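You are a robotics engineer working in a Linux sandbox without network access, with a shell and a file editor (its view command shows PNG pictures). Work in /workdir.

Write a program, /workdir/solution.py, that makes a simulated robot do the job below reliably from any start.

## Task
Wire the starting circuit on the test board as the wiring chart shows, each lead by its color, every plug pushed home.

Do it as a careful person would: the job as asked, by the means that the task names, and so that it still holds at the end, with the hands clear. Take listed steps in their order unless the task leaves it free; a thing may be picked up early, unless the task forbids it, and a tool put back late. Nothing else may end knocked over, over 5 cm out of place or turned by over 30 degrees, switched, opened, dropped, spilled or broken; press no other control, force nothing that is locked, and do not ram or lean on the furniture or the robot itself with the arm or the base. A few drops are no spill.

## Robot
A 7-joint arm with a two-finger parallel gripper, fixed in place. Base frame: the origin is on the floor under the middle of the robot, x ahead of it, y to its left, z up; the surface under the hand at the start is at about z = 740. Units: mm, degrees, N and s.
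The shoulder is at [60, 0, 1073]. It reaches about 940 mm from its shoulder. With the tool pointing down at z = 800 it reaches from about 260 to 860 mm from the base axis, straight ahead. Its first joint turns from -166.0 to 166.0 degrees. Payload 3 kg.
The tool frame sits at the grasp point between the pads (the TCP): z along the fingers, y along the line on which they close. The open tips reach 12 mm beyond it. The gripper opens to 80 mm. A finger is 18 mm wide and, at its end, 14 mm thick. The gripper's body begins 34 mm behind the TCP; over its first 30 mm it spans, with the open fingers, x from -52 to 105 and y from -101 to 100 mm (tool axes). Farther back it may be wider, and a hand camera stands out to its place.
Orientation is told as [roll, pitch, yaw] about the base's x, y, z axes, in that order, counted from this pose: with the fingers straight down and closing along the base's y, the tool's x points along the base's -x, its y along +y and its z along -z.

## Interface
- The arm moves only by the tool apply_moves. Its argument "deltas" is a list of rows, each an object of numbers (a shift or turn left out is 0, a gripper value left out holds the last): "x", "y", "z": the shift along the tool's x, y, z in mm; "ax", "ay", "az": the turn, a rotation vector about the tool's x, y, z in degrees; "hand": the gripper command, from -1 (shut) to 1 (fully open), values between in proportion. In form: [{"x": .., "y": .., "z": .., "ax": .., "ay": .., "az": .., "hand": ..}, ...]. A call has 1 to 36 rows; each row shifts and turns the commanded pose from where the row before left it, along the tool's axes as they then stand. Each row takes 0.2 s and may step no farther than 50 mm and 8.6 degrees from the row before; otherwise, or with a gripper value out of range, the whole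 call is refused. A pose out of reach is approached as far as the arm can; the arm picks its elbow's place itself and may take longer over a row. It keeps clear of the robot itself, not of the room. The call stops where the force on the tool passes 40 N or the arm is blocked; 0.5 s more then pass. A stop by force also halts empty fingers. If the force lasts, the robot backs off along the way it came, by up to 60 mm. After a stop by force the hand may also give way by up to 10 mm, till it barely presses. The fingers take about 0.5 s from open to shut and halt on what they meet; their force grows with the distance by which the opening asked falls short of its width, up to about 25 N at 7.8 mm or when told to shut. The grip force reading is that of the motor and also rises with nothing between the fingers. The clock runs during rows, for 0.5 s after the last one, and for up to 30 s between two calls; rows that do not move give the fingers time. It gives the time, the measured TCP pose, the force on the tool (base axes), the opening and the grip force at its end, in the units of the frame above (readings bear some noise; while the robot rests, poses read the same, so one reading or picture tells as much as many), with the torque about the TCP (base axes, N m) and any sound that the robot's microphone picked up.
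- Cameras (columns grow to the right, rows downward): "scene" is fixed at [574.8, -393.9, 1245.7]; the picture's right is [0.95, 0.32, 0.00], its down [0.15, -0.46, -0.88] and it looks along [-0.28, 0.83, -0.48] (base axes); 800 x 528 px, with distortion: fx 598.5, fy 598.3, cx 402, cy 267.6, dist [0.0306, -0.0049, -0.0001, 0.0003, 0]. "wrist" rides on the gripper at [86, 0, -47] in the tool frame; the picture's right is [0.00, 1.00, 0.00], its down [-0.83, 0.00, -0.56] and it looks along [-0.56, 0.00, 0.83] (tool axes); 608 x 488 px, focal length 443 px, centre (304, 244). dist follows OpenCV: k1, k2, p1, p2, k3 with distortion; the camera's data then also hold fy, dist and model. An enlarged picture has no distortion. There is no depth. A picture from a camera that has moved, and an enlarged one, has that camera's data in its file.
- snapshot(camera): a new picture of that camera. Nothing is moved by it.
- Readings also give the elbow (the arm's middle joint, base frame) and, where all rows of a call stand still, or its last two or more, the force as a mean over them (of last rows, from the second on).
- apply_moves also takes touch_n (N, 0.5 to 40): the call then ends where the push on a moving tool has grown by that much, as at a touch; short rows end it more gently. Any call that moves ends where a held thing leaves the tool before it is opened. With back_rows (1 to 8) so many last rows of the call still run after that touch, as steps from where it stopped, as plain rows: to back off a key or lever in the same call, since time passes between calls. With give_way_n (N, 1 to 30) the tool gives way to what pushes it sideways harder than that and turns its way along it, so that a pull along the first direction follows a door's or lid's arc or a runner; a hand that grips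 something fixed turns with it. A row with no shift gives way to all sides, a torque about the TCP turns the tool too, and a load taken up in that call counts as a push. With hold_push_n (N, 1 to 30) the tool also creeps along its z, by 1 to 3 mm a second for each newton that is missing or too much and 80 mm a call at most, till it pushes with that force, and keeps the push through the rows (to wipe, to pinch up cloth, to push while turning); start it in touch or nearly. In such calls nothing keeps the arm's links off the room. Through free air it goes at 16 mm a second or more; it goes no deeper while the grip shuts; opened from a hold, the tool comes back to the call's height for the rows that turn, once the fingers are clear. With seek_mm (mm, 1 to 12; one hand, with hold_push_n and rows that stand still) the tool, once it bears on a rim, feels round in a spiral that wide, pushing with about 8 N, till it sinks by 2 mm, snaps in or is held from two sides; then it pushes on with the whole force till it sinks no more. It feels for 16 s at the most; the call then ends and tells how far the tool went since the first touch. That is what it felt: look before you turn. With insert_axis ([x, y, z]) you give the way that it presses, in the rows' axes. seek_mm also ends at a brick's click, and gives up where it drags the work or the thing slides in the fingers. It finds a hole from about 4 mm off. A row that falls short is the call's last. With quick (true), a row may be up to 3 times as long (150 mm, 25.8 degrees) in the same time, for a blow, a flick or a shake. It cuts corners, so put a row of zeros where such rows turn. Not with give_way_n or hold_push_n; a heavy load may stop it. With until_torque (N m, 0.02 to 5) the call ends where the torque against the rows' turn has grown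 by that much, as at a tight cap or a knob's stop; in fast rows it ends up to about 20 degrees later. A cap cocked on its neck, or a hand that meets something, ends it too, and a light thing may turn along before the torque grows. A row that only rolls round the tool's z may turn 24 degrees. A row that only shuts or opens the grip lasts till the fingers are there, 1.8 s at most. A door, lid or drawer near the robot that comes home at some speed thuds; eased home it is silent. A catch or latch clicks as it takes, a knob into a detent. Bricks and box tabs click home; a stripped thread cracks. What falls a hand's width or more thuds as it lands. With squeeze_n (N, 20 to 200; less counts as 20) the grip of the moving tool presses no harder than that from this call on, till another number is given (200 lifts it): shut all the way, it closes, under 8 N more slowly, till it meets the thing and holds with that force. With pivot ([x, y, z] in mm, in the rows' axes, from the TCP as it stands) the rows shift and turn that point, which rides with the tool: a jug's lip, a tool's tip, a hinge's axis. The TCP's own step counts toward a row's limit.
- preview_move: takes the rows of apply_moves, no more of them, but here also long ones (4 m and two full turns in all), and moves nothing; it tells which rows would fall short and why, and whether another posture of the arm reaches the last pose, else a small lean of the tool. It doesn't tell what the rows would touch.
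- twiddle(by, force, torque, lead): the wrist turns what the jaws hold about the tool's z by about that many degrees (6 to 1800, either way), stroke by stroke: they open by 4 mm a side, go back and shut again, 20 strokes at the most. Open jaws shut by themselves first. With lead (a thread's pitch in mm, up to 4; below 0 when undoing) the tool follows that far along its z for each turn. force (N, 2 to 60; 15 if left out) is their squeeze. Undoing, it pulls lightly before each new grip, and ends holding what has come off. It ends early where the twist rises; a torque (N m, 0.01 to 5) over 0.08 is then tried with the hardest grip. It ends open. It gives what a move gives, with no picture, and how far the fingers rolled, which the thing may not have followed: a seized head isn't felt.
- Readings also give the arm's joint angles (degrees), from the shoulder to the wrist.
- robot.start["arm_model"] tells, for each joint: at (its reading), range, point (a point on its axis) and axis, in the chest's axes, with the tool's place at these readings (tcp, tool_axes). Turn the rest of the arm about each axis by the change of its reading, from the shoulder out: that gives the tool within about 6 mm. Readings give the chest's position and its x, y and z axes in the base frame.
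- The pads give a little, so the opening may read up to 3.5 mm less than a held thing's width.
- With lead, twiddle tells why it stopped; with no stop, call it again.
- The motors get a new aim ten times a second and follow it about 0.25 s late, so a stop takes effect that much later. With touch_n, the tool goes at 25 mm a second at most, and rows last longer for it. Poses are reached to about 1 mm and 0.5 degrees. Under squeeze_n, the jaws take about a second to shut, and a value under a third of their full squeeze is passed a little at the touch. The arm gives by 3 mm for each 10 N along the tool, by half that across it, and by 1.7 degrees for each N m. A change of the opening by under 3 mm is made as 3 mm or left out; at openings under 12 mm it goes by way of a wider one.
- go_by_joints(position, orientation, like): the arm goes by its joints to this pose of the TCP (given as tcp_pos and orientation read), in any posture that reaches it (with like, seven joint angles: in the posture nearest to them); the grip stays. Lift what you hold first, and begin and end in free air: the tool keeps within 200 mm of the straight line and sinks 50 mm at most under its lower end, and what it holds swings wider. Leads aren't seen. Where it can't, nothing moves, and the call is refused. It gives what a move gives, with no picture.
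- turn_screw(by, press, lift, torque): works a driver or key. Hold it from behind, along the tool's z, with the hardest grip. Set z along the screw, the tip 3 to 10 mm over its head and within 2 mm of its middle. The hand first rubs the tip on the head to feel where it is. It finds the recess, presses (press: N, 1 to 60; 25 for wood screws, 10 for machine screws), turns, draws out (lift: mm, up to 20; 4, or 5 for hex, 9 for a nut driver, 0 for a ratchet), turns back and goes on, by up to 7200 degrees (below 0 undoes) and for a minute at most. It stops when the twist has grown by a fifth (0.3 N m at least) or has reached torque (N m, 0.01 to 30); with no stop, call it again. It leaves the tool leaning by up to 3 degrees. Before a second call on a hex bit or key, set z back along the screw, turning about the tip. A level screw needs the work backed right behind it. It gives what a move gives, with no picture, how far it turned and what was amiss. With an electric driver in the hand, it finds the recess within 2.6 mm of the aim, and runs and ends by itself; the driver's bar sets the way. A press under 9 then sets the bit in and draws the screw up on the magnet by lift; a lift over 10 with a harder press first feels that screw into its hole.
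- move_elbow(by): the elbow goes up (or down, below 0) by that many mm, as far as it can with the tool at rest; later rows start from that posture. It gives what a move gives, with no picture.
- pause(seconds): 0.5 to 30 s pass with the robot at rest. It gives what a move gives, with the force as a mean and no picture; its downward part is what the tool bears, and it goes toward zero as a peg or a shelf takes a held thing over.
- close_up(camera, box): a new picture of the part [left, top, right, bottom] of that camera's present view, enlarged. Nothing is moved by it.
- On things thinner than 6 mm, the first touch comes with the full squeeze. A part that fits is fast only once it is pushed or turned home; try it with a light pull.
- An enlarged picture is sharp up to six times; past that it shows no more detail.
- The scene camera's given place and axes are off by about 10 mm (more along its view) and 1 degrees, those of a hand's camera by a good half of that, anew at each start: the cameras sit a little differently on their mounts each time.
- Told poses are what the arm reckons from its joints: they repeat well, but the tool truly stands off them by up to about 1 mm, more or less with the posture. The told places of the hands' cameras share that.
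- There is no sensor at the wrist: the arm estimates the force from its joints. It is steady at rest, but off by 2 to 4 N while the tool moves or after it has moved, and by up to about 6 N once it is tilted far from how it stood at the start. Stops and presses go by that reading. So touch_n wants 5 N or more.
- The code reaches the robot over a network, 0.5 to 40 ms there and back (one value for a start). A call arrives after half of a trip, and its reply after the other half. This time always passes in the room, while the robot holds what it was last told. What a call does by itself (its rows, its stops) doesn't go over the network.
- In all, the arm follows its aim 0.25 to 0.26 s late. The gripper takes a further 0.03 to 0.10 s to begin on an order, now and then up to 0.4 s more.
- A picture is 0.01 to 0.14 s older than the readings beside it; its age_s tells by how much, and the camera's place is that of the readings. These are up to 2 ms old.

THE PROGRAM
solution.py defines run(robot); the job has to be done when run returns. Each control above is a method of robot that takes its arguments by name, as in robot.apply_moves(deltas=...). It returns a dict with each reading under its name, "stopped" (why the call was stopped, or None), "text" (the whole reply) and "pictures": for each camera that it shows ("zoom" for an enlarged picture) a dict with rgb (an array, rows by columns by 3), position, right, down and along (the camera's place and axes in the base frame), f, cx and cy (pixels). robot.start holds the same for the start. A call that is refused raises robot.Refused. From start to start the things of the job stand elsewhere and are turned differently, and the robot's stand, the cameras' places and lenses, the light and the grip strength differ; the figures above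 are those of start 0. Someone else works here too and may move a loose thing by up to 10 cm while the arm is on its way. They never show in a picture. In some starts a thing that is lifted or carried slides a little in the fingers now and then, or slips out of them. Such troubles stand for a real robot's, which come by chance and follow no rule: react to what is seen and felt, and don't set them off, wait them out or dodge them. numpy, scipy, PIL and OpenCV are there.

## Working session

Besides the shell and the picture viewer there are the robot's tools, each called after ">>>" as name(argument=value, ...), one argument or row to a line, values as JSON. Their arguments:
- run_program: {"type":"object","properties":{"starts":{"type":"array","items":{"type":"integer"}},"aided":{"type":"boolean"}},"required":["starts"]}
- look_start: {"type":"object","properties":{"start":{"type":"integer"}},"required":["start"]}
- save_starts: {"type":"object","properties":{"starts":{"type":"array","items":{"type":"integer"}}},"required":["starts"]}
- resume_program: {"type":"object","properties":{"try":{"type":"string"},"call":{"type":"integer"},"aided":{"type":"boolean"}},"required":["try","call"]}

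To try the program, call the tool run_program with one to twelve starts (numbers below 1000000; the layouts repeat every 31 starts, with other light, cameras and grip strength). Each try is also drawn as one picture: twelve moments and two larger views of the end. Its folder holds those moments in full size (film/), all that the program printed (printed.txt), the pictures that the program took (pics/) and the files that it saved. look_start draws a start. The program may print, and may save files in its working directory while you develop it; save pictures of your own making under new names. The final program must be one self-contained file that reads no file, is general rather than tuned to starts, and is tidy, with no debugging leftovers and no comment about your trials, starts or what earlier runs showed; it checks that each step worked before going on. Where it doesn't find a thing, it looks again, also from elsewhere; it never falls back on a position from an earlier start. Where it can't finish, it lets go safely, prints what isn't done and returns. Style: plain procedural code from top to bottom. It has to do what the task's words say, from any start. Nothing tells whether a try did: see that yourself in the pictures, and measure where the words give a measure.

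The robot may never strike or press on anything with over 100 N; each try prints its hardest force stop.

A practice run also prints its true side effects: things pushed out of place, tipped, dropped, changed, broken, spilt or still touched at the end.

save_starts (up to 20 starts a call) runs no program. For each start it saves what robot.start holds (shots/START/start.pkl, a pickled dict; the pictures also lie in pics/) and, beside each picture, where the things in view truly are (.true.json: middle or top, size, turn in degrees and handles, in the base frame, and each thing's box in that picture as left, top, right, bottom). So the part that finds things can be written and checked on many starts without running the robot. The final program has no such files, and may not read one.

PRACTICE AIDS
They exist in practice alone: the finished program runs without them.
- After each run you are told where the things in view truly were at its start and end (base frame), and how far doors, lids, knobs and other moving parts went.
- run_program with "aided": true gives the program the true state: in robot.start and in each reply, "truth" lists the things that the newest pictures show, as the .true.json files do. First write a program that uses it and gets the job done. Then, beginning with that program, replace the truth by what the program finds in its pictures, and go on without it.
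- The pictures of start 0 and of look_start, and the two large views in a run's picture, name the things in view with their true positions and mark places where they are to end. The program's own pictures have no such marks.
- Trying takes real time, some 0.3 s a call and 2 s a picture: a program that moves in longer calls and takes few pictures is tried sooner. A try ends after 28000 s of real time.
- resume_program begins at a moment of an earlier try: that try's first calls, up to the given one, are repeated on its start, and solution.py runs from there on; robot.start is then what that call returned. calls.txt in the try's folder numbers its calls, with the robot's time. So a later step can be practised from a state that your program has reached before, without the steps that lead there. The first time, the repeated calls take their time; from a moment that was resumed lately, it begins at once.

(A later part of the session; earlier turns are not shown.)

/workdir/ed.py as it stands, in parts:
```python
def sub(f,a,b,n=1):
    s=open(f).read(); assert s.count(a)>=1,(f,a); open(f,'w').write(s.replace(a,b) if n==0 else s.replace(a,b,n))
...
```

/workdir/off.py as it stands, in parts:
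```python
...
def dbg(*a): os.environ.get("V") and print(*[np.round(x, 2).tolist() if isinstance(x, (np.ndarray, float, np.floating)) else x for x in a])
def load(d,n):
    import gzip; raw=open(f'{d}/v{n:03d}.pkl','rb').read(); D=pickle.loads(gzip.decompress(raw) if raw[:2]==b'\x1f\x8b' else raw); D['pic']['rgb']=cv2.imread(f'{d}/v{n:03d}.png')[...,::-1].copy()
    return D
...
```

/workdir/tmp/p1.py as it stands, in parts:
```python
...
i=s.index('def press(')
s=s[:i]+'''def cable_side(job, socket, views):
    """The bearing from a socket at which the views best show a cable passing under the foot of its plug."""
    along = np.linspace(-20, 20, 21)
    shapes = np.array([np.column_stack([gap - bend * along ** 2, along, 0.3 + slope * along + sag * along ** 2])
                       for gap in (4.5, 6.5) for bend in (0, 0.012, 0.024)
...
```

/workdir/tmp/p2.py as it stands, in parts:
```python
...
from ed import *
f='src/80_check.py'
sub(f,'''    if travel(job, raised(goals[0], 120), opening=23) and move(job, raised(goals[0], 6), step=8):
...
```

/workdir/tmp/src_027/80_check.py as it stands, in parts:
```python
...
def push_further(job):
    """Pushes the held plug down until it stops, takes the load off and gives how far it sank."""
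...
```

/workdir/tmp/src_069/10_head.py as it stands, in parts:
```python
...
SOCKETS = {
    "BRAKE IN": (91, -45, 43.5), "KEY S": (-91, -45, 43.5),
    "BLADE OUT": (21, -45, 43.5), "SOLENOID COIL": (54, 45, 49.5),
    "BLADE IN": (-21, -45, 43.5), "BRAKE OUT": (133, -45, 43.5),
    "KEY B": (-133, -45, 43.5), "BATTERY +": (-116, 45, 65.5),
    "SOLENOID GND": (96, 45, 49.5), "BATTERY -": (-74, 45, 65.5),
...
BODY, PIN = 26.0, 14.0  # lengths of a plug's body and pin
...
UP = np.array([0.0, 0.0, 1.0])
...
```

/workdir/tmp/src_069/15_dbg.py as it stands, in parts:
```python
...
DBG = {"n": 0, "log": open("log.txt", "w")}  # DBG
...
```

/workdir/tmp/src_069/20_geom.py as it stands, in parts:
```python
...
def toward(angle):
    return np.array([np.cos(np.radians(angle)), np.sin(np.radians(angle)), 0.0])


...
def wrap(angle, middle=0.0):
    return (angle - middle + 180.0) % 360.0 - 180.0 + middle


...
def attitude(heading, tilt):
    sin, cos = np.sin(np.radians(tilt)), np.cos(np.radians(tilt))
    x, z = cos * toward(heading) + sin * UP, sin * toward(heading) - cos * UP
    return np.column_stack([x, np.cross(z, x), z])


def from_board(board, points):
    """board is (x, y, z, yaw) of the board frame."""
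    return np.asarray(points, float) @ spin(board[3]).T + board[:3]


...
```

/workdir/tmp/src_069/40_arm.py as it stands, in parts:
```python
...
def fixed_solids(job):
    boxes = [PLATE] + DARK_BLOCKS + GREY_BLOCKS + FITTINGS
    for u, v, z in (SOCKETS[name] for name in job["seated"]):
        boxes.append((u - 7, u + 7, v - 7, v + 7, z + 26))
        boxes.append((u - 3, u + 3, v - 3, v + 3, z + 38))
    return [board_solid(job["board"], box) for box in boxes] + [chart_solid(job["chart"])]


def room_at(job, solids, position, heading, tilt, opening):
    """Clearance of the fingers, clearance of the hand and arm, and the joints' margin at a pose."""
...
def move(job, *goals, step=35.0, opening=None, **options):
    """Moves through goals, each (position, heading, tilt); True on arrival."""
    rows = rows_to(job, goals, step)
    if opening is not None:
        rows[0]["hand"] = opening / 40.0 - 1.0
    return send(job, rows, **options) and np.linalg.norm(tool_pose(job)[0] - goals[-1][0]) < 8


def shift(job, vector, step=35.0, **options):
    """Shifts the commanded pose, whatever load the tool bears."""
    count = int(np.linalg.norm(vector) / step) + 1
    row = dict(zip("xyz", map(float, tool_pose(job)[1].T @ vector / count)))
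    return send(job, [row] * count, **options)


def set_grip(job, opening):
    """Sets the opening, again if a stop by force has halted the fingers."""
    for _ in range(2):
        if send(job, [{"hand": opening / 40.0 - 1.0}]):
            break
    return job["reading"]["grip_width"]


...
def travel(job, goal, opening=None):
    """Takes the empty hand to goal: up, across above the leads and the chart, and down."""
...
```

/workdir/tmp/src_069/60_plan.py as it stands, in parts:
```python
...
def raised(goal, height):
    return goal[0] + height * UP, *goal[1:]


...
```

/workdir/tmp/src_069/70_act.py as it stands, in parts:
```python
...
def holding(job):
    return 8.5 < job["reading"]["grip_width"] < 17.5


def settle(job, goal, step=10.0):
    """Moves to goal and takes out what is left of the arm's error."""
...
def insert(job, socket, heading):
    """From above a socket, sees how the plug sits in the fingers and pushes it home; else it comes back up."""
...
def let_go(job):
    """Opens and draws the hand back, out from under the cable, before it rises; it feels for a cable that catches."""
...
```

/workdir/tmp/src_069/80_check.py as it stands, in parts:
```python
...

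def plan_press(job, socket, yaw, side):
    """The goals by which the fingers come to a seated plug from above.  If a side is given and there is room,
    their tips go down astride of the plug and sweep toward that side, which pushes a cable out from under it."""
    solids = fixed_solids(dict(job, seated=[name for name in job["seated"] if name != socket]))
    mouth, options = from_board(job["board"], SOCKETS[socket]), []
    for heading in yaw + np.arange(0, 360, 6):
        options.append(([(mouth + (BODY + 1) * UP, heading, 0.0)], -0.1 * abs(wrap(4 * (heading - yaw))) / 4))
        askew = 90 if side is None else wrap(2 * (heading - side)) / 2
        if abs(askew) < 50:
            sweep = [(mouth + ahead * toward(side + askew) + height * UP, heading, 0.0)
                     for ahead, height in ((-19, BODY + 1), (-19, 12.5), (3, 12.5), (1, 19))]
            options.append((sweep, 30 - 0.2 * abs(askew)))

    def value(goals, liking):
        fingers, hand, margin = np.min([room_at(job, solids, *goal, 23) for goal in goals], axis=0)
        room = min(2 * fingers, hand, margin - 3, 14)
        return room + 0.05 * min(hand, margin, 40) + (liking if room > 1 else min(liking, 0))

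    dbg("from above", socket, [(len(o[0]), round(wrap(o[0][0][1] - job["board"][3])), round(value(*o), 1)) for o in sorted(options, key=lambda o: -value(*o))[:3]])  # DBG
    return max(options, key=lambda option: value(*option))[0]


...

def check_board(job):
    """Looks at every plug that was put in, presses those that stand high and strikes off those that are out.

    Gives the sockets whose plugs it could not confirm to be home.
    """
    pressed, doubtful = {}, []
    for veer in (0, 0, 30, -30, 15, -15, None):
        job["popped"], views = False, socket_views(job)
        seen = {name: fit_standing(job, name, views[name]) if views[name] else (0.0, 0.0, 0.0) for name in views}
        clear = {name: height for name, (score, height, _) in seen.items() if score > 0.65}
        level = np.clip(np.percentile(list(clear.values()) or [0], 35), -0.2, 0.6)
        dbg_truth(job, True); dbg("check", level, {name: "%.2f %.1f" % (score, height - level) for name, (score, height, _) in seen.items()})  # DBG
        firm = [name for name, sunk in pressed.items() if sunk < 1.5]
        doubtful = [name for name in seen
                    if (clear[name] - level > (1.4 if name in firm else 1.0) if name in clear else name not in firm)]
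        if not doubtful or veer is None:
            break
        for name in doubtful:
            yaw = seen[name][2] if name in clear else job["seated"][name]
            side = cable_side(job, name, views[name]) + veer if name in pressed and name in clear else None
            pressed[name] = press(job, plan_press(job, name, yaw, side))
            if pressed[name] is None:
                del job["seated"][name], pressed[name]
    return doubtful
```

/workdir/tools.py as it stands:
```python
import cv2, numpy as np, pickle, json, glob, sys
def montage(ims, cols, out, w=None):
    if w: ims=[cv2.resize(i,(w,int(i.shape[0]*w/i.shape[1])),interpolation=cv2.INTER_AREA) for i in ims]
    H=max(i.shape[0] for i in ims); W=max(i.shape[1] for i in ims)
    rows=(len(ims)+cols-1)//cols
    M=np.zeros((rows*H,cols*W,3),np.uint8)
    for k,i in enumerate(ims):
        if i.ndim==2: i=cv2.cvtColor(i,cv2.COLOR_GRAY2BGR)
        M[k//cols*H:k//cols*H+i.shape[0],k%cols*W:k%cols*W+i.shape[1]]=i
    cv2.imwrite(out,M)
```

```bash
cd /workdir && python - <<'E'
import sys; sys.path.insert(0,'.')
from tools import *
d='runs/069_start146/'
ns=[75,86,97,108,119, 185,196,207,218,229, 350,361,372,383,394, 405,416,427,438,449]
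ims=[cv2.imread(d+'v%03d.png'%n) for n in ns]
print([None if i is None else i.shape for i in ims])
montage(ims,5,'tmp/m1.png',380)
E
```

```text
[(488, 608, 3), (488, 608, 3), (488, 608, 3), (488, 608, 3), (488, 608, 3), (488, 608, 3), (488, 608, 3), (488, 608, 3), (488, 608, 3), (488, 608, 3), (488, 608, 3), (488, 608, 3), (488, 608, 3), (488, 608, 3), (488, 608, 3), (488, 608, 3), (488, 608, 3), (488, 608, 3), (488, 608, 3), (488, 608, 3)]
```

View /workdir/tmp/m1.png

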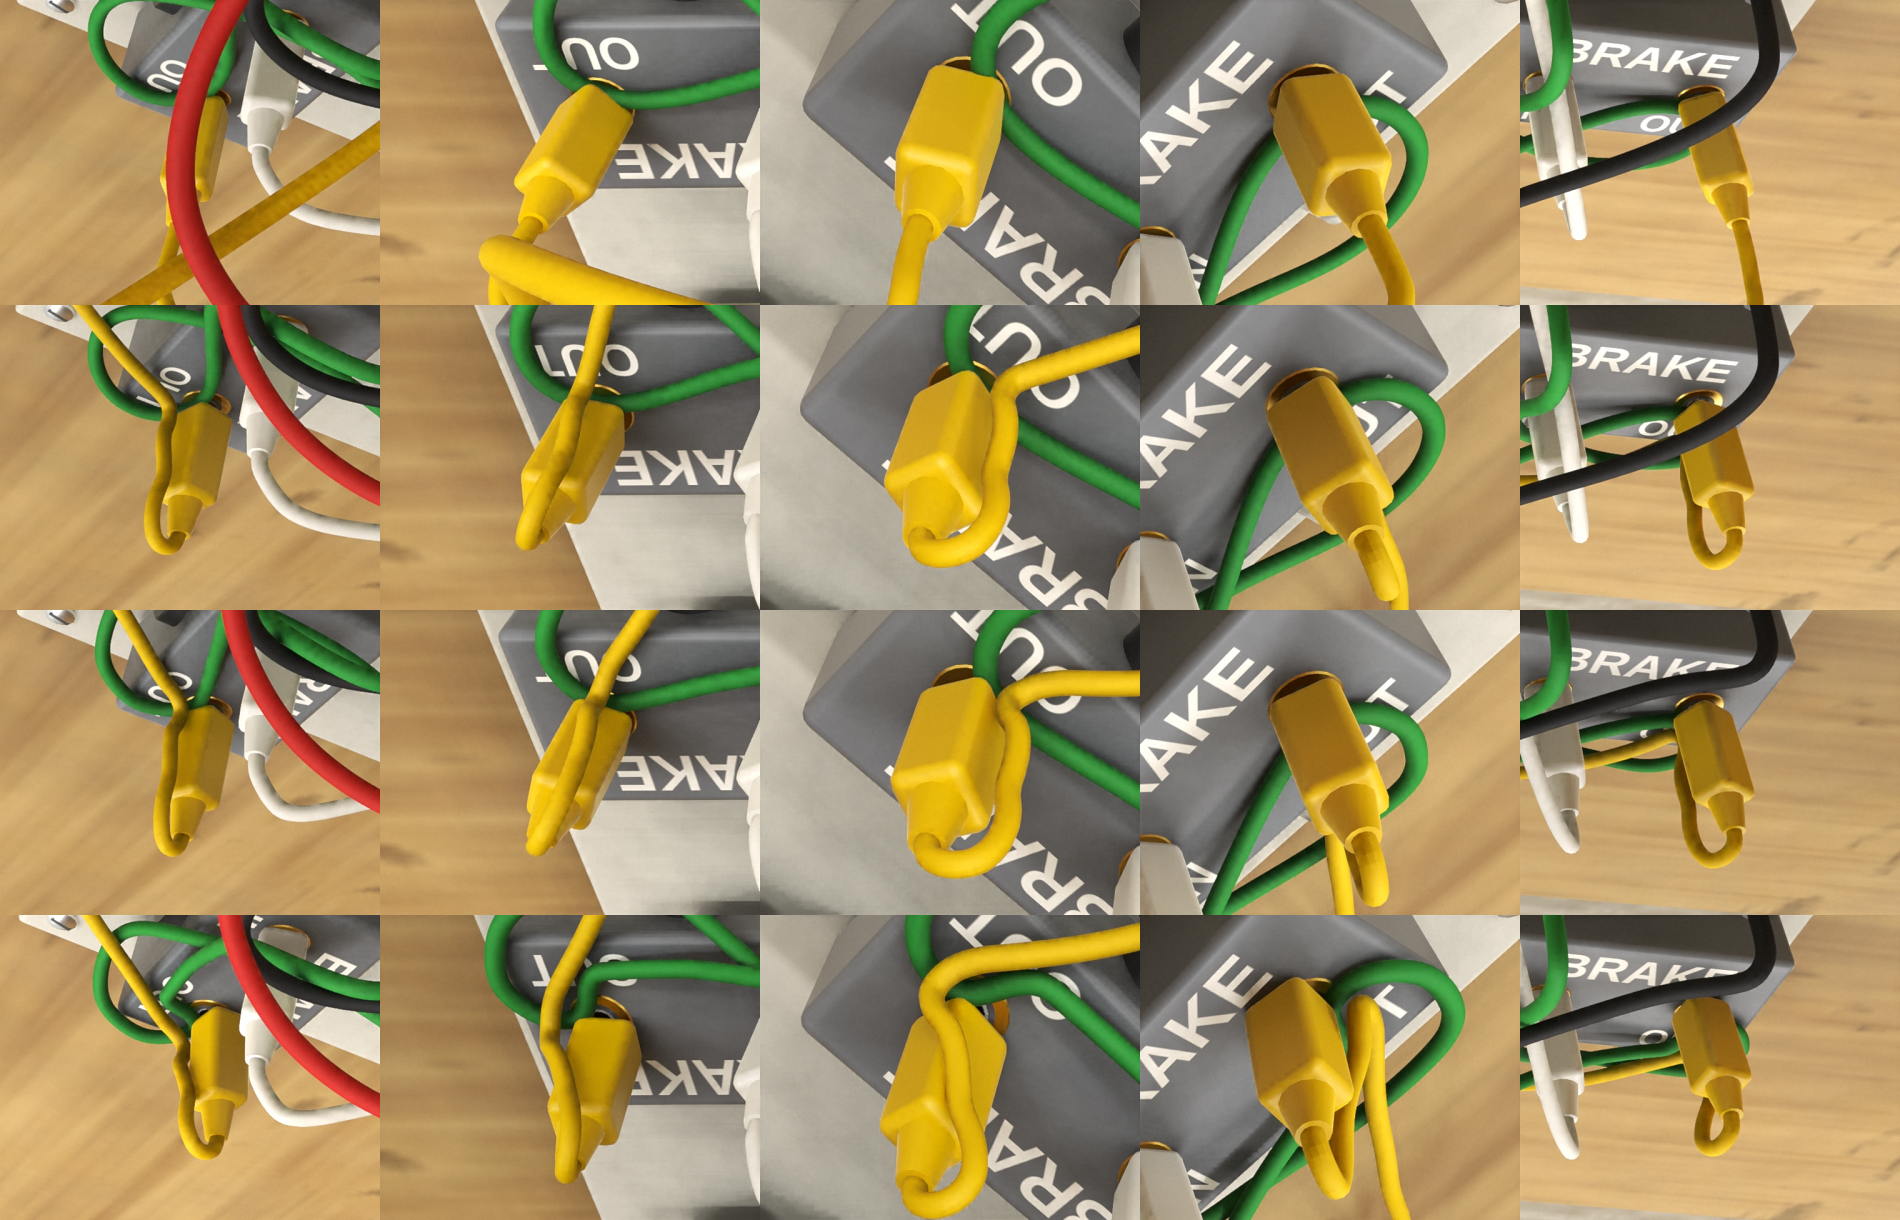

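```bash
cd /workdir && cat mkres.py src/15_dbg.py && sed -n 1040,1078p runs/069_start146/log.txt | cut -c1-200 && sed -n 1632,1652p runs/069_start146/log.txt | cut -c1-260; ls runs/069_start146 | grep -v -E '^v[0-9]|^s[0-9]' ; head -5 runs/069_start146/calls.txt | cut -c1-200; tail -3 runs/069_start146/calls.txt | cut -c1-200
```

```text
# mkres.py RUNDIR PIC 'code' : solution.py that restores the job as at that picture and runs code
from off import *
d,n,code=sys.argv[1],int(sys.argv[2]),sys.argv[3]
j=load(d,n)['job']
import base64,zlib
s=''.join(open(f).read() for f in sorted(glob.glob('src/*.py')))
j['limits']=np.array(j['limits'])
first=load(d,1); r=first['reading']; p,a=tool_pose(dict(reading=r)); j['eye'],j['gaze']=a.T@(first['pic']['position']-p),a.T@first['pic']['along']
def plain(x):
    if isinstance(x,np.ndarray): return ('nd',x.tolist(),str(x.dtype))
    if isinstance(x,dict): return {k:plain(v) for k,v in x.items()}
    if isinstance(x,list): return [plain(v) for v in x]
    return float(x) if isinstance(x,np.floating) else x
blob=base64.b64encode(zlib.compress(pickle.dumps(plain(j),2))).decode()
s+=f'''
def run(robot):
    import base64,zlib
    def back(x):
        if isinstance(x,tuple) and x and x[0]=='nd': return np.array(x[1],x[2])
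        if isinstance(x,dict): return {{k:back(v) for k,v in x.items()}}
        if isinstance(x,list): return [back(v) for v in x]
        return x
    job=dict(robot=robot,reading=robot.start,heard="",popped=False,failed=[],balked=[],missed=[],tried=[],lane=None)
    job.update(back(pickle.loads(zlib.decompress(base64.b64decode("{blob}")))))
    robot.start.setdefault("pictures",{{}}).update(robot.snapshot(camera="scene")["pictures"])
'''+''.join('    '+l+'\n' for l in code.split('\n'))
open('solution.py','w').write(s)
import gzip, pickle, time  # DBG
DBG = {"n": 0, "log": open("log.txt", "w")}  # DBG
def dbg(*a):  # DBG
    print(*[np.round(x, 2).tolist() if isinstance(x, (np.ndarray, float, np.floating)) else x for x in a], file=DBG["log"], flush=True)  # DBG
def dbg_move(job, rows, options):  # DBG
    r = job["reading"]; p, h, t = tool_state(job)  # DBG
    dbg("   mv t=%.1f n=%d" % (r["t"], len(rows)), np.round(to_board(job["board"], p) if "board" in job else p, 1), "sw %.0f tilt %.0f" % (swing_of(p, h, t), t), "F", r["force"], "w", r["grip_width"], np.round(r["joint angles"]).astype(int).tolist(), r.get("heard", ""), (r["stopped"] or "")[:90])  # DBG
    if job["seated"] and len(rows) > 2: dbg_truth(job)  # DBG
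def dbg_truth(job, show=False):  # DBG
    if "truth" not in job["robot"].start: return  # DBG
    T = job["robot"].snapshot(camera="scene")["truth"]  # DBG
    old = DBG.setdefault("z", {})  # DBG
    for x in T:  # DBG
        if "chart" in x["name"]:  # DBG
            if np.linalg.norm(np.subtract(DBG.setdefault("chart", x["centre"]), x["centre"])) > 2: dbg("CHART MOVED", DBG["chart"], x["centre"]); DBG["chart"] = x["centre"]  # DBG
    for name in job["seated"]:  # DBG
        colour = next(c for c in COLOURS if name in job["circuit"][c]); home = from_board(job["board"], SOCKETS[name]); home[2] = 740 + SOCKETS[name][2] + 7.5  # DBG
        x = min((x for x in T if colour in x["name"] and "plug" in x["name"]), key=lambda x: np.linalg.norm(x["centre"] - home), default=None)  # DBG
        if x is None or np.linalg.norm(x["centre"] - home) > 38:  # DBG
            if show: dbg("TRUE", name, "unseen")  # DBG
            continue  # DBG
        z = (x["centre"][2] + sum(x["foot_top_z"])) / 3 - home[2]  # DBG
        if show: dbg("TRUE", name, z, x["yaw"], x.get("tilt"))  # DBG
        elif abs(z - old.get(name, 0)) > 0.9: dbg("LIFT", name, z); old[name] = z; dbg_scene(job, "lift " + name)  # DBG
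def dbg_picture(job, picture):  # DBG
    DBG["n"] += 1  # DBG
    truth = None  # DBG
    gzip.open("v%03d.pkl" % DBG["n"], "wb", 1).write(pickle.dumps(dict(pic={k: v for k, v in picture.items() if k != "rgb"}, reading={k: v for k, v in job["reading"].items() if k != "pictures"}, job={k: v for k, v in job.items() if k in ("board", "mount", "chart", "circuit", "seated", "loose", "grasp", "shoulder", "limits", "map", "top")})))  # DBG
    cv2.imwrite("v%03d.png" % DBG["n"], picture["rgb"][..., ::-1])  # DBG
    dbg("   pic", DBG["n"])  # DBG
def dbg_scene(job, label):  # DBG
    if "scene" not in DBG:  # DBG
        view = make_view(job["robot"].start["pictures"]["scene"])  # DBG
        px = project(view, from_board(job["board"], [(u, v, z) for u in (-400, 400) for v in (-150, 100) for z in (0, 300)]))  # DBG
        DBG["scene"] = [int(max(0, px[:, 0].min())), int(max(0, px[:, 1].min())), int(min(799, px[:, 0].max())), int(min(527, px[:, 1].max()))]  # DBG
    DBG["s"] = DBG.get("s", 0) + 1  # DBG
    im = job["robot"].close_up(camera="scene", box=DBG["scene"])["pictures"]["zoom"]["rgb"][..., ::-1].copy()  # DBG
    cv2.putText(im, "%d %s" % (DBG["s"], label), (8, 28), 0, 0.9, (255, 255, 0), 2)  # DBG
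    cv2.imwrite("s%03d.jpg" % DBG["s"], im)  # DBG
    dbg("   scene", DBG["s"], label)  # DBG
DROP = 0.0  # DBG
def dbg_drop(job, rows, options):  # DBG
    rng = DBG.setdefault("rng", np.random.default_rng(int(abs(job["board"][0] * 1000)) if "board" in job else 0)) if DROP and "circuit" in job else None  # DBG
    if rng is None or len(rows) < 6 or not holding(job) or job["reading"]["grip_force"] < 10 or DBG.get("drops", 0) >= 2: return False  # DBG
    if sum(np.linalg.norm([r.get(k, 0) for k in "xyz"]) for r in rows) < 60 or rng.random() > DROP: return False  # DBG
    DBG["drops"] = DBG.get("drops", 0) + 1; robot = job["robot"]  # DBG
    robot.apply_moves(deltas=rows[:rng.integers(2, min(len(rows), 36))]); robot.apply_moves(deltas=[{"hand": -0.2}]); robot.apply_moves(deltas=[{}] * 5)  # DBG
    job["reading"] = dict(robot.apply_moves(deltas=[{"hand": -1}]), stopped="INJECTED: the held thing left the tool")  # DBG
    dbg_move(job, rows, options); dbg_scene(job, "dropped")  # DBG
    return True  # DBG
   zoom BLADE OUT 100 173
   pic 174
   zoom BRAKE OUT 100 174
   pic 175
   zoom BLADE IN 100 175
   pic 176
   zoom KEY B 100 176
   pic 177
   zoom BATTERY + 100 177
   pic 178
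   zoom SOLENOID GND 100 178
   pic 179
   zoom BATTERY - 100 179
check 0.34 {'BRAKE IN': '0.77 0.1', 'KEY S': '0.72 0.7', 'SOLENOID COIL': '0.79 -0.0', 'BLADE OUT': '0.87 0.0', 'BRAKE OUT': '0.87 2.2', 'BLADE IN': '0.83 0.0', 'KEY B': '0.86 -0.4', 'BATTERY +': '0.8
cable side BRAKE OUT 344.91 0.26
from above BRAKE OUT [(4, 167, np.float64(34.0)), (4, -13, np.float64(34.0)), (4, 161, np.float64(33.6))]
   mv t=1162.9 n=1 [-24.2, 138.3, 244.2] sw 189 tilt -15 F [-0.6, 0.5, -2.6] w 80.0 [47, 24, 4, 96, -3, 75, -182]  
   mv t=1170.6 n=36 [84.9, -2.0, 244.6] sw -28 tilt -3 F [1.1, -0.3, -1.5] w 21.6 [40, -8, -1, 142, -2, 43, 34]  
   mv t=1173.1 n=10 [115.2, -40.4, 244.7] sw -88 tilt 0 F [0.3, 1.2, -1.5] w 21.6 [36, -12, -2, 146, 0, 46, 92]  
   mv t=1174.0 n=2 [114.1, -41.8, 190.8] sw -88 tilt -0 F [-0.1, -0.2, -0.9] w 21.6 [36, -6, -2, 149, 0, 37, 93]  
   mv t=1177.7 n=16 [115.3, -40.4, 70.7] sw -88 tilt -0 F [1.5, -0.5, -0.9] w 21.6 [35, 14, -1, 149, 1, 18, 92]  
   mv t=1180.2 n=10 [114.8, -39.2, 59.6] sw -88 tilt -0 F [1.2, 0.8, 6.2] w 21.6 [36, 16, -1, 148, 1, 16, 92]  
   mv t=1183.7 n=15 [134.6, -44.3, 59.3] sw -86 tilt -0 F [-4.0, 4.9, 6.9] w 21.9 [33, 16, -1, 148, 1, 16, 88]  
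   mv t=1185.2 n=5 [135.3, -44.8, 63.0] sw -86 tilt -0 F [-0.7, 0.6, -1.5] w 21.6 [33, 15, -2, 149, 1, 16, 89]  
   mv t=1185.9 n=1 [133.6, -45.3, 63.3] sw -86 tilt -0 F [-0.3, 1.0, -2.1] w 21.6 [33, 15, -2, 149, 1, 16, 89]  
   mv t=1186.6 n=1 [133.4, -45.2, 62.1] sw -86 tilt -0 F [-0.3, 0.8, -1.0] w 21.6 [33, 15, -1, 149, 1, 16, 89]  
   mv t=1187.3 n=1 [135.1, -45.3, 62.7] sw -86 tilt 0 F [0.0, 0.4, -1.2] w 21.6 [33, 15, -1, 149, 2, 16, 88]  
   mv t=1192.8 n=1 [134.5, -45.9, 63.0] sw -86 tilt 0 F [-2.7, -0.6, 1.1] w 12.2 [33, 15, -1, 149, 2, 16, 88]  
   mv t=1194.5 n=6 [134.8, -45.3, 62.3] sw -86 tilt 0 F [-8.3, -3.3, 18.5] w 12.2 [33, 15, -1, 149, 2, 16, 88]  
   mv t=1195.6 n=3 [134.9, -45.1, 63.1] sw -86 tilt 0 F [-0.3, -1.1, 1.9] w 11.5 [33, 15, -1, 149, 2, 16, 88]  
further 0.7        snap                                                                                    
pressed 0.7 11.5
   mv t=1197.0 n=1 [134.8, -45.1, 63.2] sw -86 tilt 0 F [0.9, 0.3, -3.0] w 22.5 [33, 15, -1, 149, 2, 16, 88]  
   mv t=1206.0 n=19 [135.5, -45.6, 273.8] sw -86 tilt 0 F [-0.1, 0.6, -3.5] w 22.5 [32, -15, -1, 144, 0, 51, 90]  
   mv t=1206.7 n=1 [135.5, -45.6, 273.4] sw -86 tilt 0 F [0.1, 0.8, -3.0] w 22.5 [32, -15, -1, 144, 0, 51, 90]  
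   mv t=1209.0 n=9 [-107.3, -89.4, 244.1] sw -63 tilt -15 F [1.5, -0.9, -0.8] w 80.0 [51, -20, 19, 155, -12, 41, 83]  
   mv t=1209.7 n=1 [-107.3, -88.9, 229.8] sw -63 tilt -15 F [0.6, -0.3, 0.3] w 80.0 [50, -18, 20, 156, -13, 38, 84]  
   pic 180
   pic 181
cable side BRAKE OUT 314.91 0.3
from above BRAKE OUT [(4, 159, np.float64(26.7)), (4, -21, np.float64(26.7)), (4, 165, np.float64(25.5))]
   mv t=1519.7 n=1 [-23.7, 137.6, 244.1] sw 189 tilt -15 F [-0.6, 1.1, -3.3] w 80.0 [47, 24, 4, 96, -3, 75, -183]  
   mv t=1527.4 n=36 [83.4, 3.7, 244.4] sw -30 tilt -4 F [-0.1, 0.3, -0.7] w 22.3 [42, -7, -2, 141, -4, 43, 37]  
   mv t=1530.1 n=11 [116.0, -37.4, 244.9] sw -96 tilt -0 F [-0.3, 0.5, -1.8] w 22.3 [37, -12, -3, 146, -1, 46, 101]  
   mv t=1531.0 n=2 [115.3, -38.5, 190.6] sw -96 tilt -0 F [1.0, 0.4, -0.9] w 22.3 [37, -5, -3, 148, -1, 37, 101]  
   mv t=1534.8 n=16 [114.3, -38.2, 70.2] sw -97 tilt 0 F [0.7, -1.3, -0.8] w 22.3 [36, 14, -2, 148, 2, 18, 99]  
   mv t=1537.3 n=10 [114.6, -37.2, 59.1] sw -97 tilt 0 F [-1.4, -1.3, 6.4] w 22.5 [36, 16, -2, 148, 2, 16, 99]  
   mv t=1540.8 n=15 [133.7, -45.8, 59.2] sw -94 tilt 1 F [-5.8, 5.0, 4.6] w 22.5 [33, 16, -1, 149, 3, 16, 95]  
   mv t=1542.3 n=5 [133.9, -45.3, 62.5] sw -94 tilt 0 F [0.4, 0.0, -2.8] w 22.3 [33, 15, -2, 149, 3, 16, 96]  
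   mv t=1543.0 n=1 [133.6, -45.3, 62.5] sw -94 tilt 0 F [1.2, 0.4, -3.2] w 22.3 [34, 15, -2, 149, 2, 16, 97]  
   mv t=1543.9 n=1 [135.8, -41.0, 67.0] sw -94 tilt 0 F [5.8, 1.5, -3.0] w 14.0 [33, 15, -2, 148, 3, 17, 96] pop stopped in row 1: the force on the tool passed its limit at 40 N (the readings are from af
   mv t=1544.6 n=1 [135.8, -40.8, 67.0] sw -94 tilt 0 F [2.7, -0.1, -2.1] w 14.0 [33, 15, -2, 148, 3, 17, 95]  
   mv t=1546.3 n=6 [135.8, -40.7, 66.9] sw -94 tilt 1 F [-2.4, -3.8, 16.0] w 13.8 [33, 15, -1, 148, 3, 17, 95]  
   mv t=1547.5 n=3 [135.8, -40.7, 67.0] sw -94 tilt 1 F [3.0, -0.4, -2.6] w 13.8 [33, 15, -2, 148, 3, 17, 95]  
further 0.1        snap                                                                                                                                                                                                           pop   
pressed 0.1 13.8
   mv t=1548.3 n=1 [135.6, -41.1, 66.9] sw -94 tilt 0 F [0.4, 1.0, -2.5] w 22.8 [34, 15, -2, 149, 2, 16, 96]  
   mv t=1557.3 n=18 [135.6, -42.9, 276.6] sw -94 tilt 0 F [0.2, -0.1, -2.1] w 22.8 [33, -15, -2, 144, 0, 51, 98]  
   mv t=1558.0 n=1 [135.5, -42.8, 276.4] sw -94 tilt 0 F [0.2, -0.1, -2.1] w 22.8 [33, -15, -2, 144, 0, 51, 98]  
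   mv t=1560.7 n=10 [-107.6, -88.9, 244.3] sw -63 tilt -15 F [0.4, 0.6, -0.5] w 80.0 [52, -20, 17, 155, -13, 41, 84]  
calls.txt
film
film.png
log.txt
pics
printed.txt
solution.py
1 0.0 s snapshot
2 3.7 s apply_moves
3 5.5 s go_by_joints
4 6.2 s apply_moves
5 7.2 s pause
1273 1586.2 s close_up
1274 1606.4 s apply_moves
1275 1606.4 s close_up
```

```bash
cd /workdir && sed -n 752,770p runs/069_start146/log.txt | cut -c1-150; awk '$2>940 && $2<975' runs/069_start146/calls.txt | head -30; cat src/20_geom.py | sed -n 1,60p; grep -n "def seat_pose" -A14 src/60_plan.py; grep -n "def heading_values" -A22 src/60_plan.py
```

```text
   step -0.1 9.55 15.35
   mv t=964.9 n=4 [-77.3, 55.4, 84.3] sw 188 tilt -42 F [-7.2, -8.9, 6.7] w 11.0 [54, 43, 4, 91, -4, 88, -180] snap 
   step 1.42 14.35 16.05
probe [1.42, 0.53, -0.35] asked 16.05        snap [-7.2, -8.9, 6.7]
   mv t=965.6 n=1 [-77.3, 55.4, 84.4] sw 188 tilt -42 F [-6.7, -8.2, 3.2] w 11.0 [54, 43, 4, 91, -4, 88, -180]  
   mv t=967.3 n=6 [-77.5, 55.8, 83.9] sw 188 tilt -42 F [-8.5, -10.6, 20.2] w 11.0 [54, 44, 4, 91, -4, 88, -180]  
   mv t=968.4 n=3 [-77.5, 55.8, 84.0] sw 188 tilt -42 F [-5.0, -5.3, 2.0] w 11.0 [54, 43, 5, 91, -4, 88, -180]  
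further 0.5        snap   
   mv t=969.7 n=1 [-77.4, 55.8, 83.9] sw 188 tilt -42 F [-1.5, 1.4, -2.1] w 23.0 [54, 43, 5, 91, -4, 88, -180]  
   mv t=978.7 n=19 [-91.7, 111.2, 276.1] sw 188 tilt -19 F [0.3, 1.7, -1.6] w 23.0 [52, 22, 6, 94, -3, 84, -181]  
   scene 20 done
   mv t=979.4 n=1 [-92.1, 111.0, 275.5] sw 188 tilt -20 F [0.1, 1.3, -2.1] w 23.0 [52, 23, 6, 93, -3, 84, -181]  
   mv t=987.1 n=36 [-106.7, -78.5, 245.9] sw -50 tilt -16 F [0.6, -0.4, -1.4] w 79.8 [28, -25, 42, 156, 6, 36, 56]  
   mv t=988.1 n=2 [-107.8, -89.1, 244.3] sw -63 tilt -15 F [1.2, 0.1, -1.8] w 79.8 [26, -27, 46, 155, 7, 40, 69]  
   mv t=988.8 n=1 [-107.3, -89.5, 229.4] sw -63 tilt -15 F [0.5, -1.7, -2.1] w 79.8 [24, -25, 48, 156, 6, 38, 70]  
   pic 70
   pic 71
   zoom BRAKE IN -140 71
   pic 72
585 946.9 s apply_moves
586 949.8 s apply_moves
587 951.9 s apply_moves
588 952.9 s pause
589 952.9 s close_up
590 954.1 s apply_moves
591 955.1 s pause
592 955.1 s close_up
593 955.3 s close_up
594 956.4 s apply_moves
595 957.1 s apply_moves
596 957.8 s apply_moves
597 958.9 s apply_moves
598 959.8 s apply_moves
599 960.9 s apply_moves
600 961.6 s apply_moves
601 962.5 s apply_moves
602 963.6 s apply_moves
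603 964.9 s apply_moves
604 965.6 s apply_moves
605 967.3 s apply_moves
606 968.4 s apply_moves
607 969.7 s apply_moves

# ---------------------------------------------------------------- geometry and pictures

def toward(angle):
    return np.array([np.cos(np.radians(angle)), np.sin(np.radians(angle)), 0.0])


def bearing(vector):
    return np.degrees(np.arctan2(vector[1], vector[0]))


def wrap(angle, middle=0.0):
    return (angle - middle + 180.0) % 360.0 - 180.0 + middle


def spin(angle):
    return np.column_stack([toward(angle), toward(angle + 90), UP])


def turned(rotation_vector):
    return cv2.Rodrigues(np.radians(np.asarray(rotation_vector, float)))[0]


def attitude(heading, tilt):
    sin, cos = np.sin(np.radians(tilt)), np.cos(np.radians(tilt))
    x, z = cos * toward(heading) + sin * UP, sin * toward(heading) - cos * UP
    return np.column_stack([x, np.cross(z, x), z])


def from_board(board, points):
    """board is (x, y, z, yaw) of the board frame."""
    return np.asarray(points, float) @ spin(board[3]).T + board[:3]


def to_board(board, points):
    return (np.asarray(points, float) - board[:3]) @ spin(board[3])


def camera_of(picture, mount=np.zeros(6)):
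    """Place and axes of a picture's camera, corrected by a shift and a turn of its mount."""
    axes = np.column_stack([picture["right"], picture["down"], picture["along"]])
    return np.asarray(picture["position"]) + axes @ mount[:3], axes @ turned(mount[3:])


def project(view, points):
    """Pixel indices (column, row) of base-frame points; far off the picture if behind it."""
    local = (np.asarray(points, float) - view["eye"]) @ view["axes"]
    x, y = (local[..., k] / np.maximum(local[..., 2], 1.0) for k in (0, 1))
    if "dist" in view:
        k1, k2, p1, p2, k3 = view["dist"]
        rr = np.minimum(x * x + y * y, 2.0)
        gain = 1 + rr * (k1 + rr * (k2 + rr * k3))
        x, y = (x * gain + 2 * p1 * x * y + p2 * (rr + 2 * x * x),
                y * gain + 2 * p2 * x * y + p1 * (rr + 2 * y * y))
    return np.stack([view["f"] * x + view["cx"], view.get("fy", view["f"]) * y + view["cy"]], -1) - 0.5


def make_view(picture, mount=np.zeros(6)):
    eye, axes = camera_of(picture, mount)
    return dict(picture, eye=eye, axes=axes)
169:def seat_pose(job, socket, heading, hold, height=0.0):
170-    """The pose in which a held plug, sitting straight, has its body height above the socket's mouth."""
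171-    root = from_board(job["board"], SOCKETS[socket]) + height * UP
172-    return root - attitude(heading, LEAN - 90) @ attitude(0, LEAN).T @ hold[:3], heading, LEAN - 90
173-
174-
175-def heading_values(job, socket, seated):
176-    """For each heading with room for the hand at a socket, how ample that room is."""
177-    solids = fixed_solids(dict(job, seated=[name for name in seated if name != socket]))
178-    values = {}
179-    for heading in job["board"][3] + np.arange(-70, 171, 5):
180-        fingers, hand, margin = room_at(job, solids, *seat_pose(job, socket, heading, NOMINAL_HOLD, 1), 23)
181-        if min(fingers, hand) > 1 and margin > 4:
182-            margin = min(margin, posture(job, *seat_pose(job, socket, heading, NOMINAL_HOLD, 70))[1])
183-            balked = sum(name == socket and abs(heading - old) < 12 for name, old in job["balked"])
175:def heading_values(job, socket, seated):
176-    """For each heading with room for the hand at a socket, how ample that room is."""
177-    solids = fixed_solids(dict(job, seated=[name for name in seated if name != socket]))
178-    values = {}
179-    for heading in job["board"][3] + np.arange(-70, 171, 5):
180-        fingers, hand, margin = room_at(job, solids, *seat_pose(job, socket, heading, NOMINAL_HOLD, 1), 23)
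181-        if min(fingers, hand) > 1 and margin > 4:
182-            margin = min(margin, posture(job, *seat_pose(job, socket, heading, NOMINAL_HOLD, 70))[1])
183-            balked = sum(name == socket and abs(heading - old) < 12 for name, old in job["balked"])
184-            values[heading] = min(hand, 1.5 * (margin - 3), 15) + 0.02 * min(hand, 2 * margin) - 2 * balked
185-    return values
186-
187-
188-def lane_spot(job, socket, lane, distance):
189-    """A plug on the bench that points away from a socket, in the direction lane."""
190-    return np.append(from_board(job["board"], [*SOCKETS[socket][:2], 6]) + distance * toward(lane), [lane, 0])
191-
192-
193-def landing_pose(job, hover, lane):
194-    """Where the hand is when the hanging plug is over the far end of its lane."""
195-    above = np.append(hover[0][:2], job["board"][2] + HANG)
196-    return headed_like(hover, above + (LANE + 45) * toward(lane) + 60 * toward(hover[1]), 0.0)
197-
```

```bash
cd /workdir && python - <<'E'
import sys; sys.path.insert(0,'.')
from ed import *
f='src/80_check.py'
s=open(f).read()
a=s.index('def plan_press'); b=s.index('def check_board')
new='''def rake(mouth, heading, tilt):
    """Goals by which the fingertips go down astride of a seated plug, are drawn along its block toward the side to
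    which the hand leans, and come back to the plug.  The lean keeps the hand's body off the plug's own cable."""
    way, corner = toward(heading + 180 * (tilt > 0)), attitude(heading, tilt) @ [-9 * np.sign(tilt), 0, 12]
    return [(mouth + ahead * way + height * UP - corner, heading, tilt)
            for ahead, height in ((2, 22), (-3, -0.5), (20, -0.5), (7, 0.5), (6, 9))]


def plan_press(job, socket, yaw, side):
    """The goals by which the fingers come to a seated plug from above.  If a side is given and there is room,
    they first rake toward that side, which pushes a cable out from under the plug."""
    solids = fixed_solids(dict(job, seated=[name for name in job["seated"] if name != socket]))
    mouth, options = from_board(job["board"], SOCKETS[socket]), []
    for heading in yaw + np.arange(0, 360, 6):
        options.append(([(mouth + (BODY + 1) * UP, heading, 0.0)], -0.1 * abs(wrap(4 * (heading - yaw))) / 4))
        for tilt in (-26, -14, -2, 2, 14, 26):
            askew = 90 if side is None else abs(wrap(heading + 180 * (tilt > 0) - side))
            if askew < 50:
                options.append((rake(mouth, heading, tilt), 30 - 0.2 * askew + 0.4 * abs(tilt)))

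    def value(goals, liking):
        fingers, hand, margin = np.min([room_at(job, solids, *goal, 23) for goal in goals], axis=0)
        room = min(3 * fingers, hand - 2, margin - 3, 14)
        return room + 0.05 * min(hand, margin, 40) + (liking if room > 1 else min(liking, 0))

    dbg("from above", socket, [(len(o[0]), round(wrap(o[0][0][1] - job["board"][3])), o[0][0][2], round(value(*o), 1)) for o in sorted(options, key=lambda o: -value(*o))[:3]])  # DBG
    return max(options, key=lambda option: value(*option))[0]


def press(job, goals):
    """Grips a seated plug and pushes it home; gives how far it sank, or None if there is no plug."""
    sunk, behind = PIN, (goals[0][0] - 60 * attitude(*goals[0][1:])[:, 2], *goals[0][1:])
    if travel(job, raised(behind, 60), opening=22) and move(job, behind) and settle(job, goals[0], 8):
        for leg in np.diff([goal[0] for goal in goals], axis=0):
            shift(job, leg, step=2, touch_n=25)
        if settle(job, goals[-1], 3.0):
            set_grip(job, 0)
            sunk = push_further(job) if holding(job) else None
        dbg("pressed", sunk, job["reading"]["grip_width"])  # DBG
    let_go(job)
    return sunk


'''
open(f,'w').write(s[:a]+new+s[b:])
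E
cat > tmp/t_pp.py <<'E'
import sys; sys.path.insert(0,'.')
from off import *
import time
j=load('runs/069_start146',179)['job']; j['limits']=np.array(j['limits'])
import builtins
for name in SOCKETS:
    out=[]
    for side in range(0,360,45):
        t=time.time()
        g=plan_press(j,name,j['board'][3],j['board'][3]+side)
        way=wrap(g[0][1]+180*(g[0][2]>0)-j['board'][3]-side)
        out.append('%d:%s'%(side,'%+d/%d'%(g[0][2],way) if len(g)>1 else '-'))
    print(name,out,round(time.time()-t,1))
E
cat off.py; python tmp/t_pp.py 2>&1 | grep -v "from above" | tail -12
```

```text
from tools import *
from truth import *
import time
for f in sorted(glob.glob('src/*.py')):
    if 'dbg' not in f: exec(open(f).read())
import os
def dbg(*a): os.environ.get("V") and print(*[np.round(x, 2).tolist() if isinstance(x, (np.ndarray, float, np.floating)) else x for x in a])
def load(d,n):
    import gzip; raw=open(f'{d}/v{n:03d}.pkl','rb').read(); D=pickle.loads(gzip.decompress(raw) if raw[:2]==b'\x1f\x8b' else raw); D['pic']['rgb']=cv2.imread(f'{d}/v{n:03d}.png')[...,::-1].copy()
    return D
def count(d): return len(glob.glob(d+'/v*.pkl'))
def view_of(D):
    r=D['reading']; return make_view(dict(D['pic'],tool=tool_pose(dict(reading=r)),opening=r['grip_width']),D['job']['mount'])
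BRAKE IN ['0:+14/-12', '45:-2/3', '90:+14/0', '135:+14/3', '180:+26/24', '225:+26/-15', '270:+14/0', '315:+14/15'] 5.9
KEY S ['0:-26/-24', '45:-14/9', '90:+14/0', '135:+2/-3', '180:+2/-42', '225:+2/3', '270:+14/0', '315:+26/15'] 6.5
BLADE OUT ['0:-26/24', '45:-26/-15', '90:-26/0', '135:+2/-3', '180:+14/0', '225:+14/-15', '270:+14/0', '315:+26/15'] 6.4
SOLENOID COIL ['0:-14/0', '45:+14/-15', '90:-26/0', '135:+26/3', '180:+26/0', '225:+26/-3', '270:+14/0', '315:+14/15'] 7.0
BLADE IN ['0:+14/0', '45:-26/45', '90:-26/0', '135:+26/15', '180:+26/-24', '225:+14/3', '270:+14/0', '315:-14/15'] 6.9
BRAKE OUT ['0:-26/0', '45:-26/-27', '90:-26/0', '135:+14/15', '180:-14/-12', '225:+14/-15', '270:+26/24', '315:+26/3'] 6.6
KEY B ['0:+14/30', '45:+14/-15', '90:+26/12', '135:+26/-33', '180:+26/0', '225:+26/-3', '270:+26/-18', '315:+14/-45'] 6.5
BATTERY + ['0:-14/0', '45:+14/-15', '90:-26/0', '135:+26/3', '180:+26/0', '225:+26/-3', '270:+26/-24', '315:-14/15'] 7.1
SOLENOID GND ['0:-26/0', '45:-26/-3', '90:-26/0', '135:+14/15', '180:+14/0', '225:+14/-15', '270:+26/30', '315:+26/-3'] 7.3
BATTERY - ['0:+26/0', '45:-26/-3', '90:-26/0', '135:+14/15', '180:+14/0', '225:+14/-15', '270:+14/0', '315:+26/3'] 7.2
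```

```bash
cd /workdir && python - <<'E'
import sys; sys.path.insert(0,'.')
from ed import *
sub('src/80_check.py','((2, 22), (-3, -0.5), (20, -0.5), (7, 0.5), (6, 9))','((2, 22), (-3, -0.5), (20, -0.5), (6, 9))')
sub('src/80_check.py','''    """Goals by which the fingertips go down astride of a seated plug, are drawn along its block toward the side to
    which the hand leans, and come back to the plug.  The lean keeps the hand's body off the plug's own cable."""''','''    """Goals by which the fingertips go down astride of a seated plug, are drawn along its block toward the side
    to which the hand leans, and rise to the plug.  The lean keeps the hand's body off the plug's own cable."""''')
E
awk '$2>969 && $2<990' runs/069_start146/calls.txt | head -8; python mkres.py runs/069_start146 70 'print(check_board(job))'
```

```text
607 969.7 s apply_moves
608 978.7 s apply_moves
609 978.7 s close_up
610 979.4 s apply_moves
611 987.1 s apply_moves
612 988.1 s apply_moves
613 988.8 s apply_moves
614 989.8 s pause
```

>>> resume_program(
  try="069_start146",
  call=609,
)

```text
start 146: the program ran to its end; ended at 1600 s after 684 calls; force stops 0; side effects: none; picture: runs/070_start146/film.png
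truly, at the start (base frame, mm): red jumper lead middle [113.0, 519.0, 743.0]; red bullet plug middle [27.0, 425.0, 746.0], turned -32.0 degrees; red bullet plug middle [64.0, 401.0, 746.0], turned -32.0 degrees; white jumper lead middle [766.0, 116.0, 743.0]; white bullet plug middle [638.0, 112.0, 746.0], turned -78.0 degrees; white bullet plug middle [647.0, 69.0, 746.0], turned -78.0 degrees; yellow jumper lead middle [264.0, 597.0, 743.0]; yellow bullet plug middle [170.0, 511.0, 746.0], turned -38.0 degrees; green jumper lead middle [85.0, 647.0, 743.0]; green bullet plug middle [-8.0, 559.0, 746.0], turned -37.0 degrees; green bullet plug middle [28.0, 533.0, 746.0], turned -37.0 degrees; black jumper lead middle [546.0, 196.0, 743.0]; black bullet plug middle [460.0, 102.0, 746.0], turned -33.0 degrees; black bullet plug middle [497.0, 79.0, 746.0], turned -33.0 degrees; wiring chart middle [628.0, 543.0, 873.0], turned -36.0 degrees
truly, at the end (base frame, mm): red jumper lead middle [301.0, 365.0, 853.0]; red bullet plug middle [318.0, 468.0, 813.0], turned -57.0 degrees; red bullet plug middle [243.0, 416.0, 791.0], turned 155.0 degrees; white jumper lead middle [385.0, 381.0, 807.0]; white bullet plug middle [272.0, 387.0, 791.0], turned -1.0 degrees; white bullet plug middle [401.0, 258.0, 791.0], turned -21.0 degrees; yellow jumper lead middle [332.0, 257.0, 792.0]; yellow bullet plug middle [322.0, 337.0, 791.0], turned -48.0 degrees; yellow bullet plug middle [431.0, 228.0, 793.0], turned -133.0 degrees; green jumper lead middle [391.0, 275.0, 811.0]; green bullet plug middle [351.0, 308.0, 791.0], turned -35.0 degrees; green bullet plug middle [438.0, 348.0, 797.0], turned 159.0 degrees; black jumper lead middle [383.0, 329.0, 830.0]; black bullet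 plug middle [348.0, 438.0, 813.0], turned 63.0 degrees; black bullet plug middle [468.0, 318.0, 797.0], turned 124.0 degrees; wiring chart middle [628.0, 543.0, 873.0], turned -36.0 degrees
['BRAKE OUT']
```

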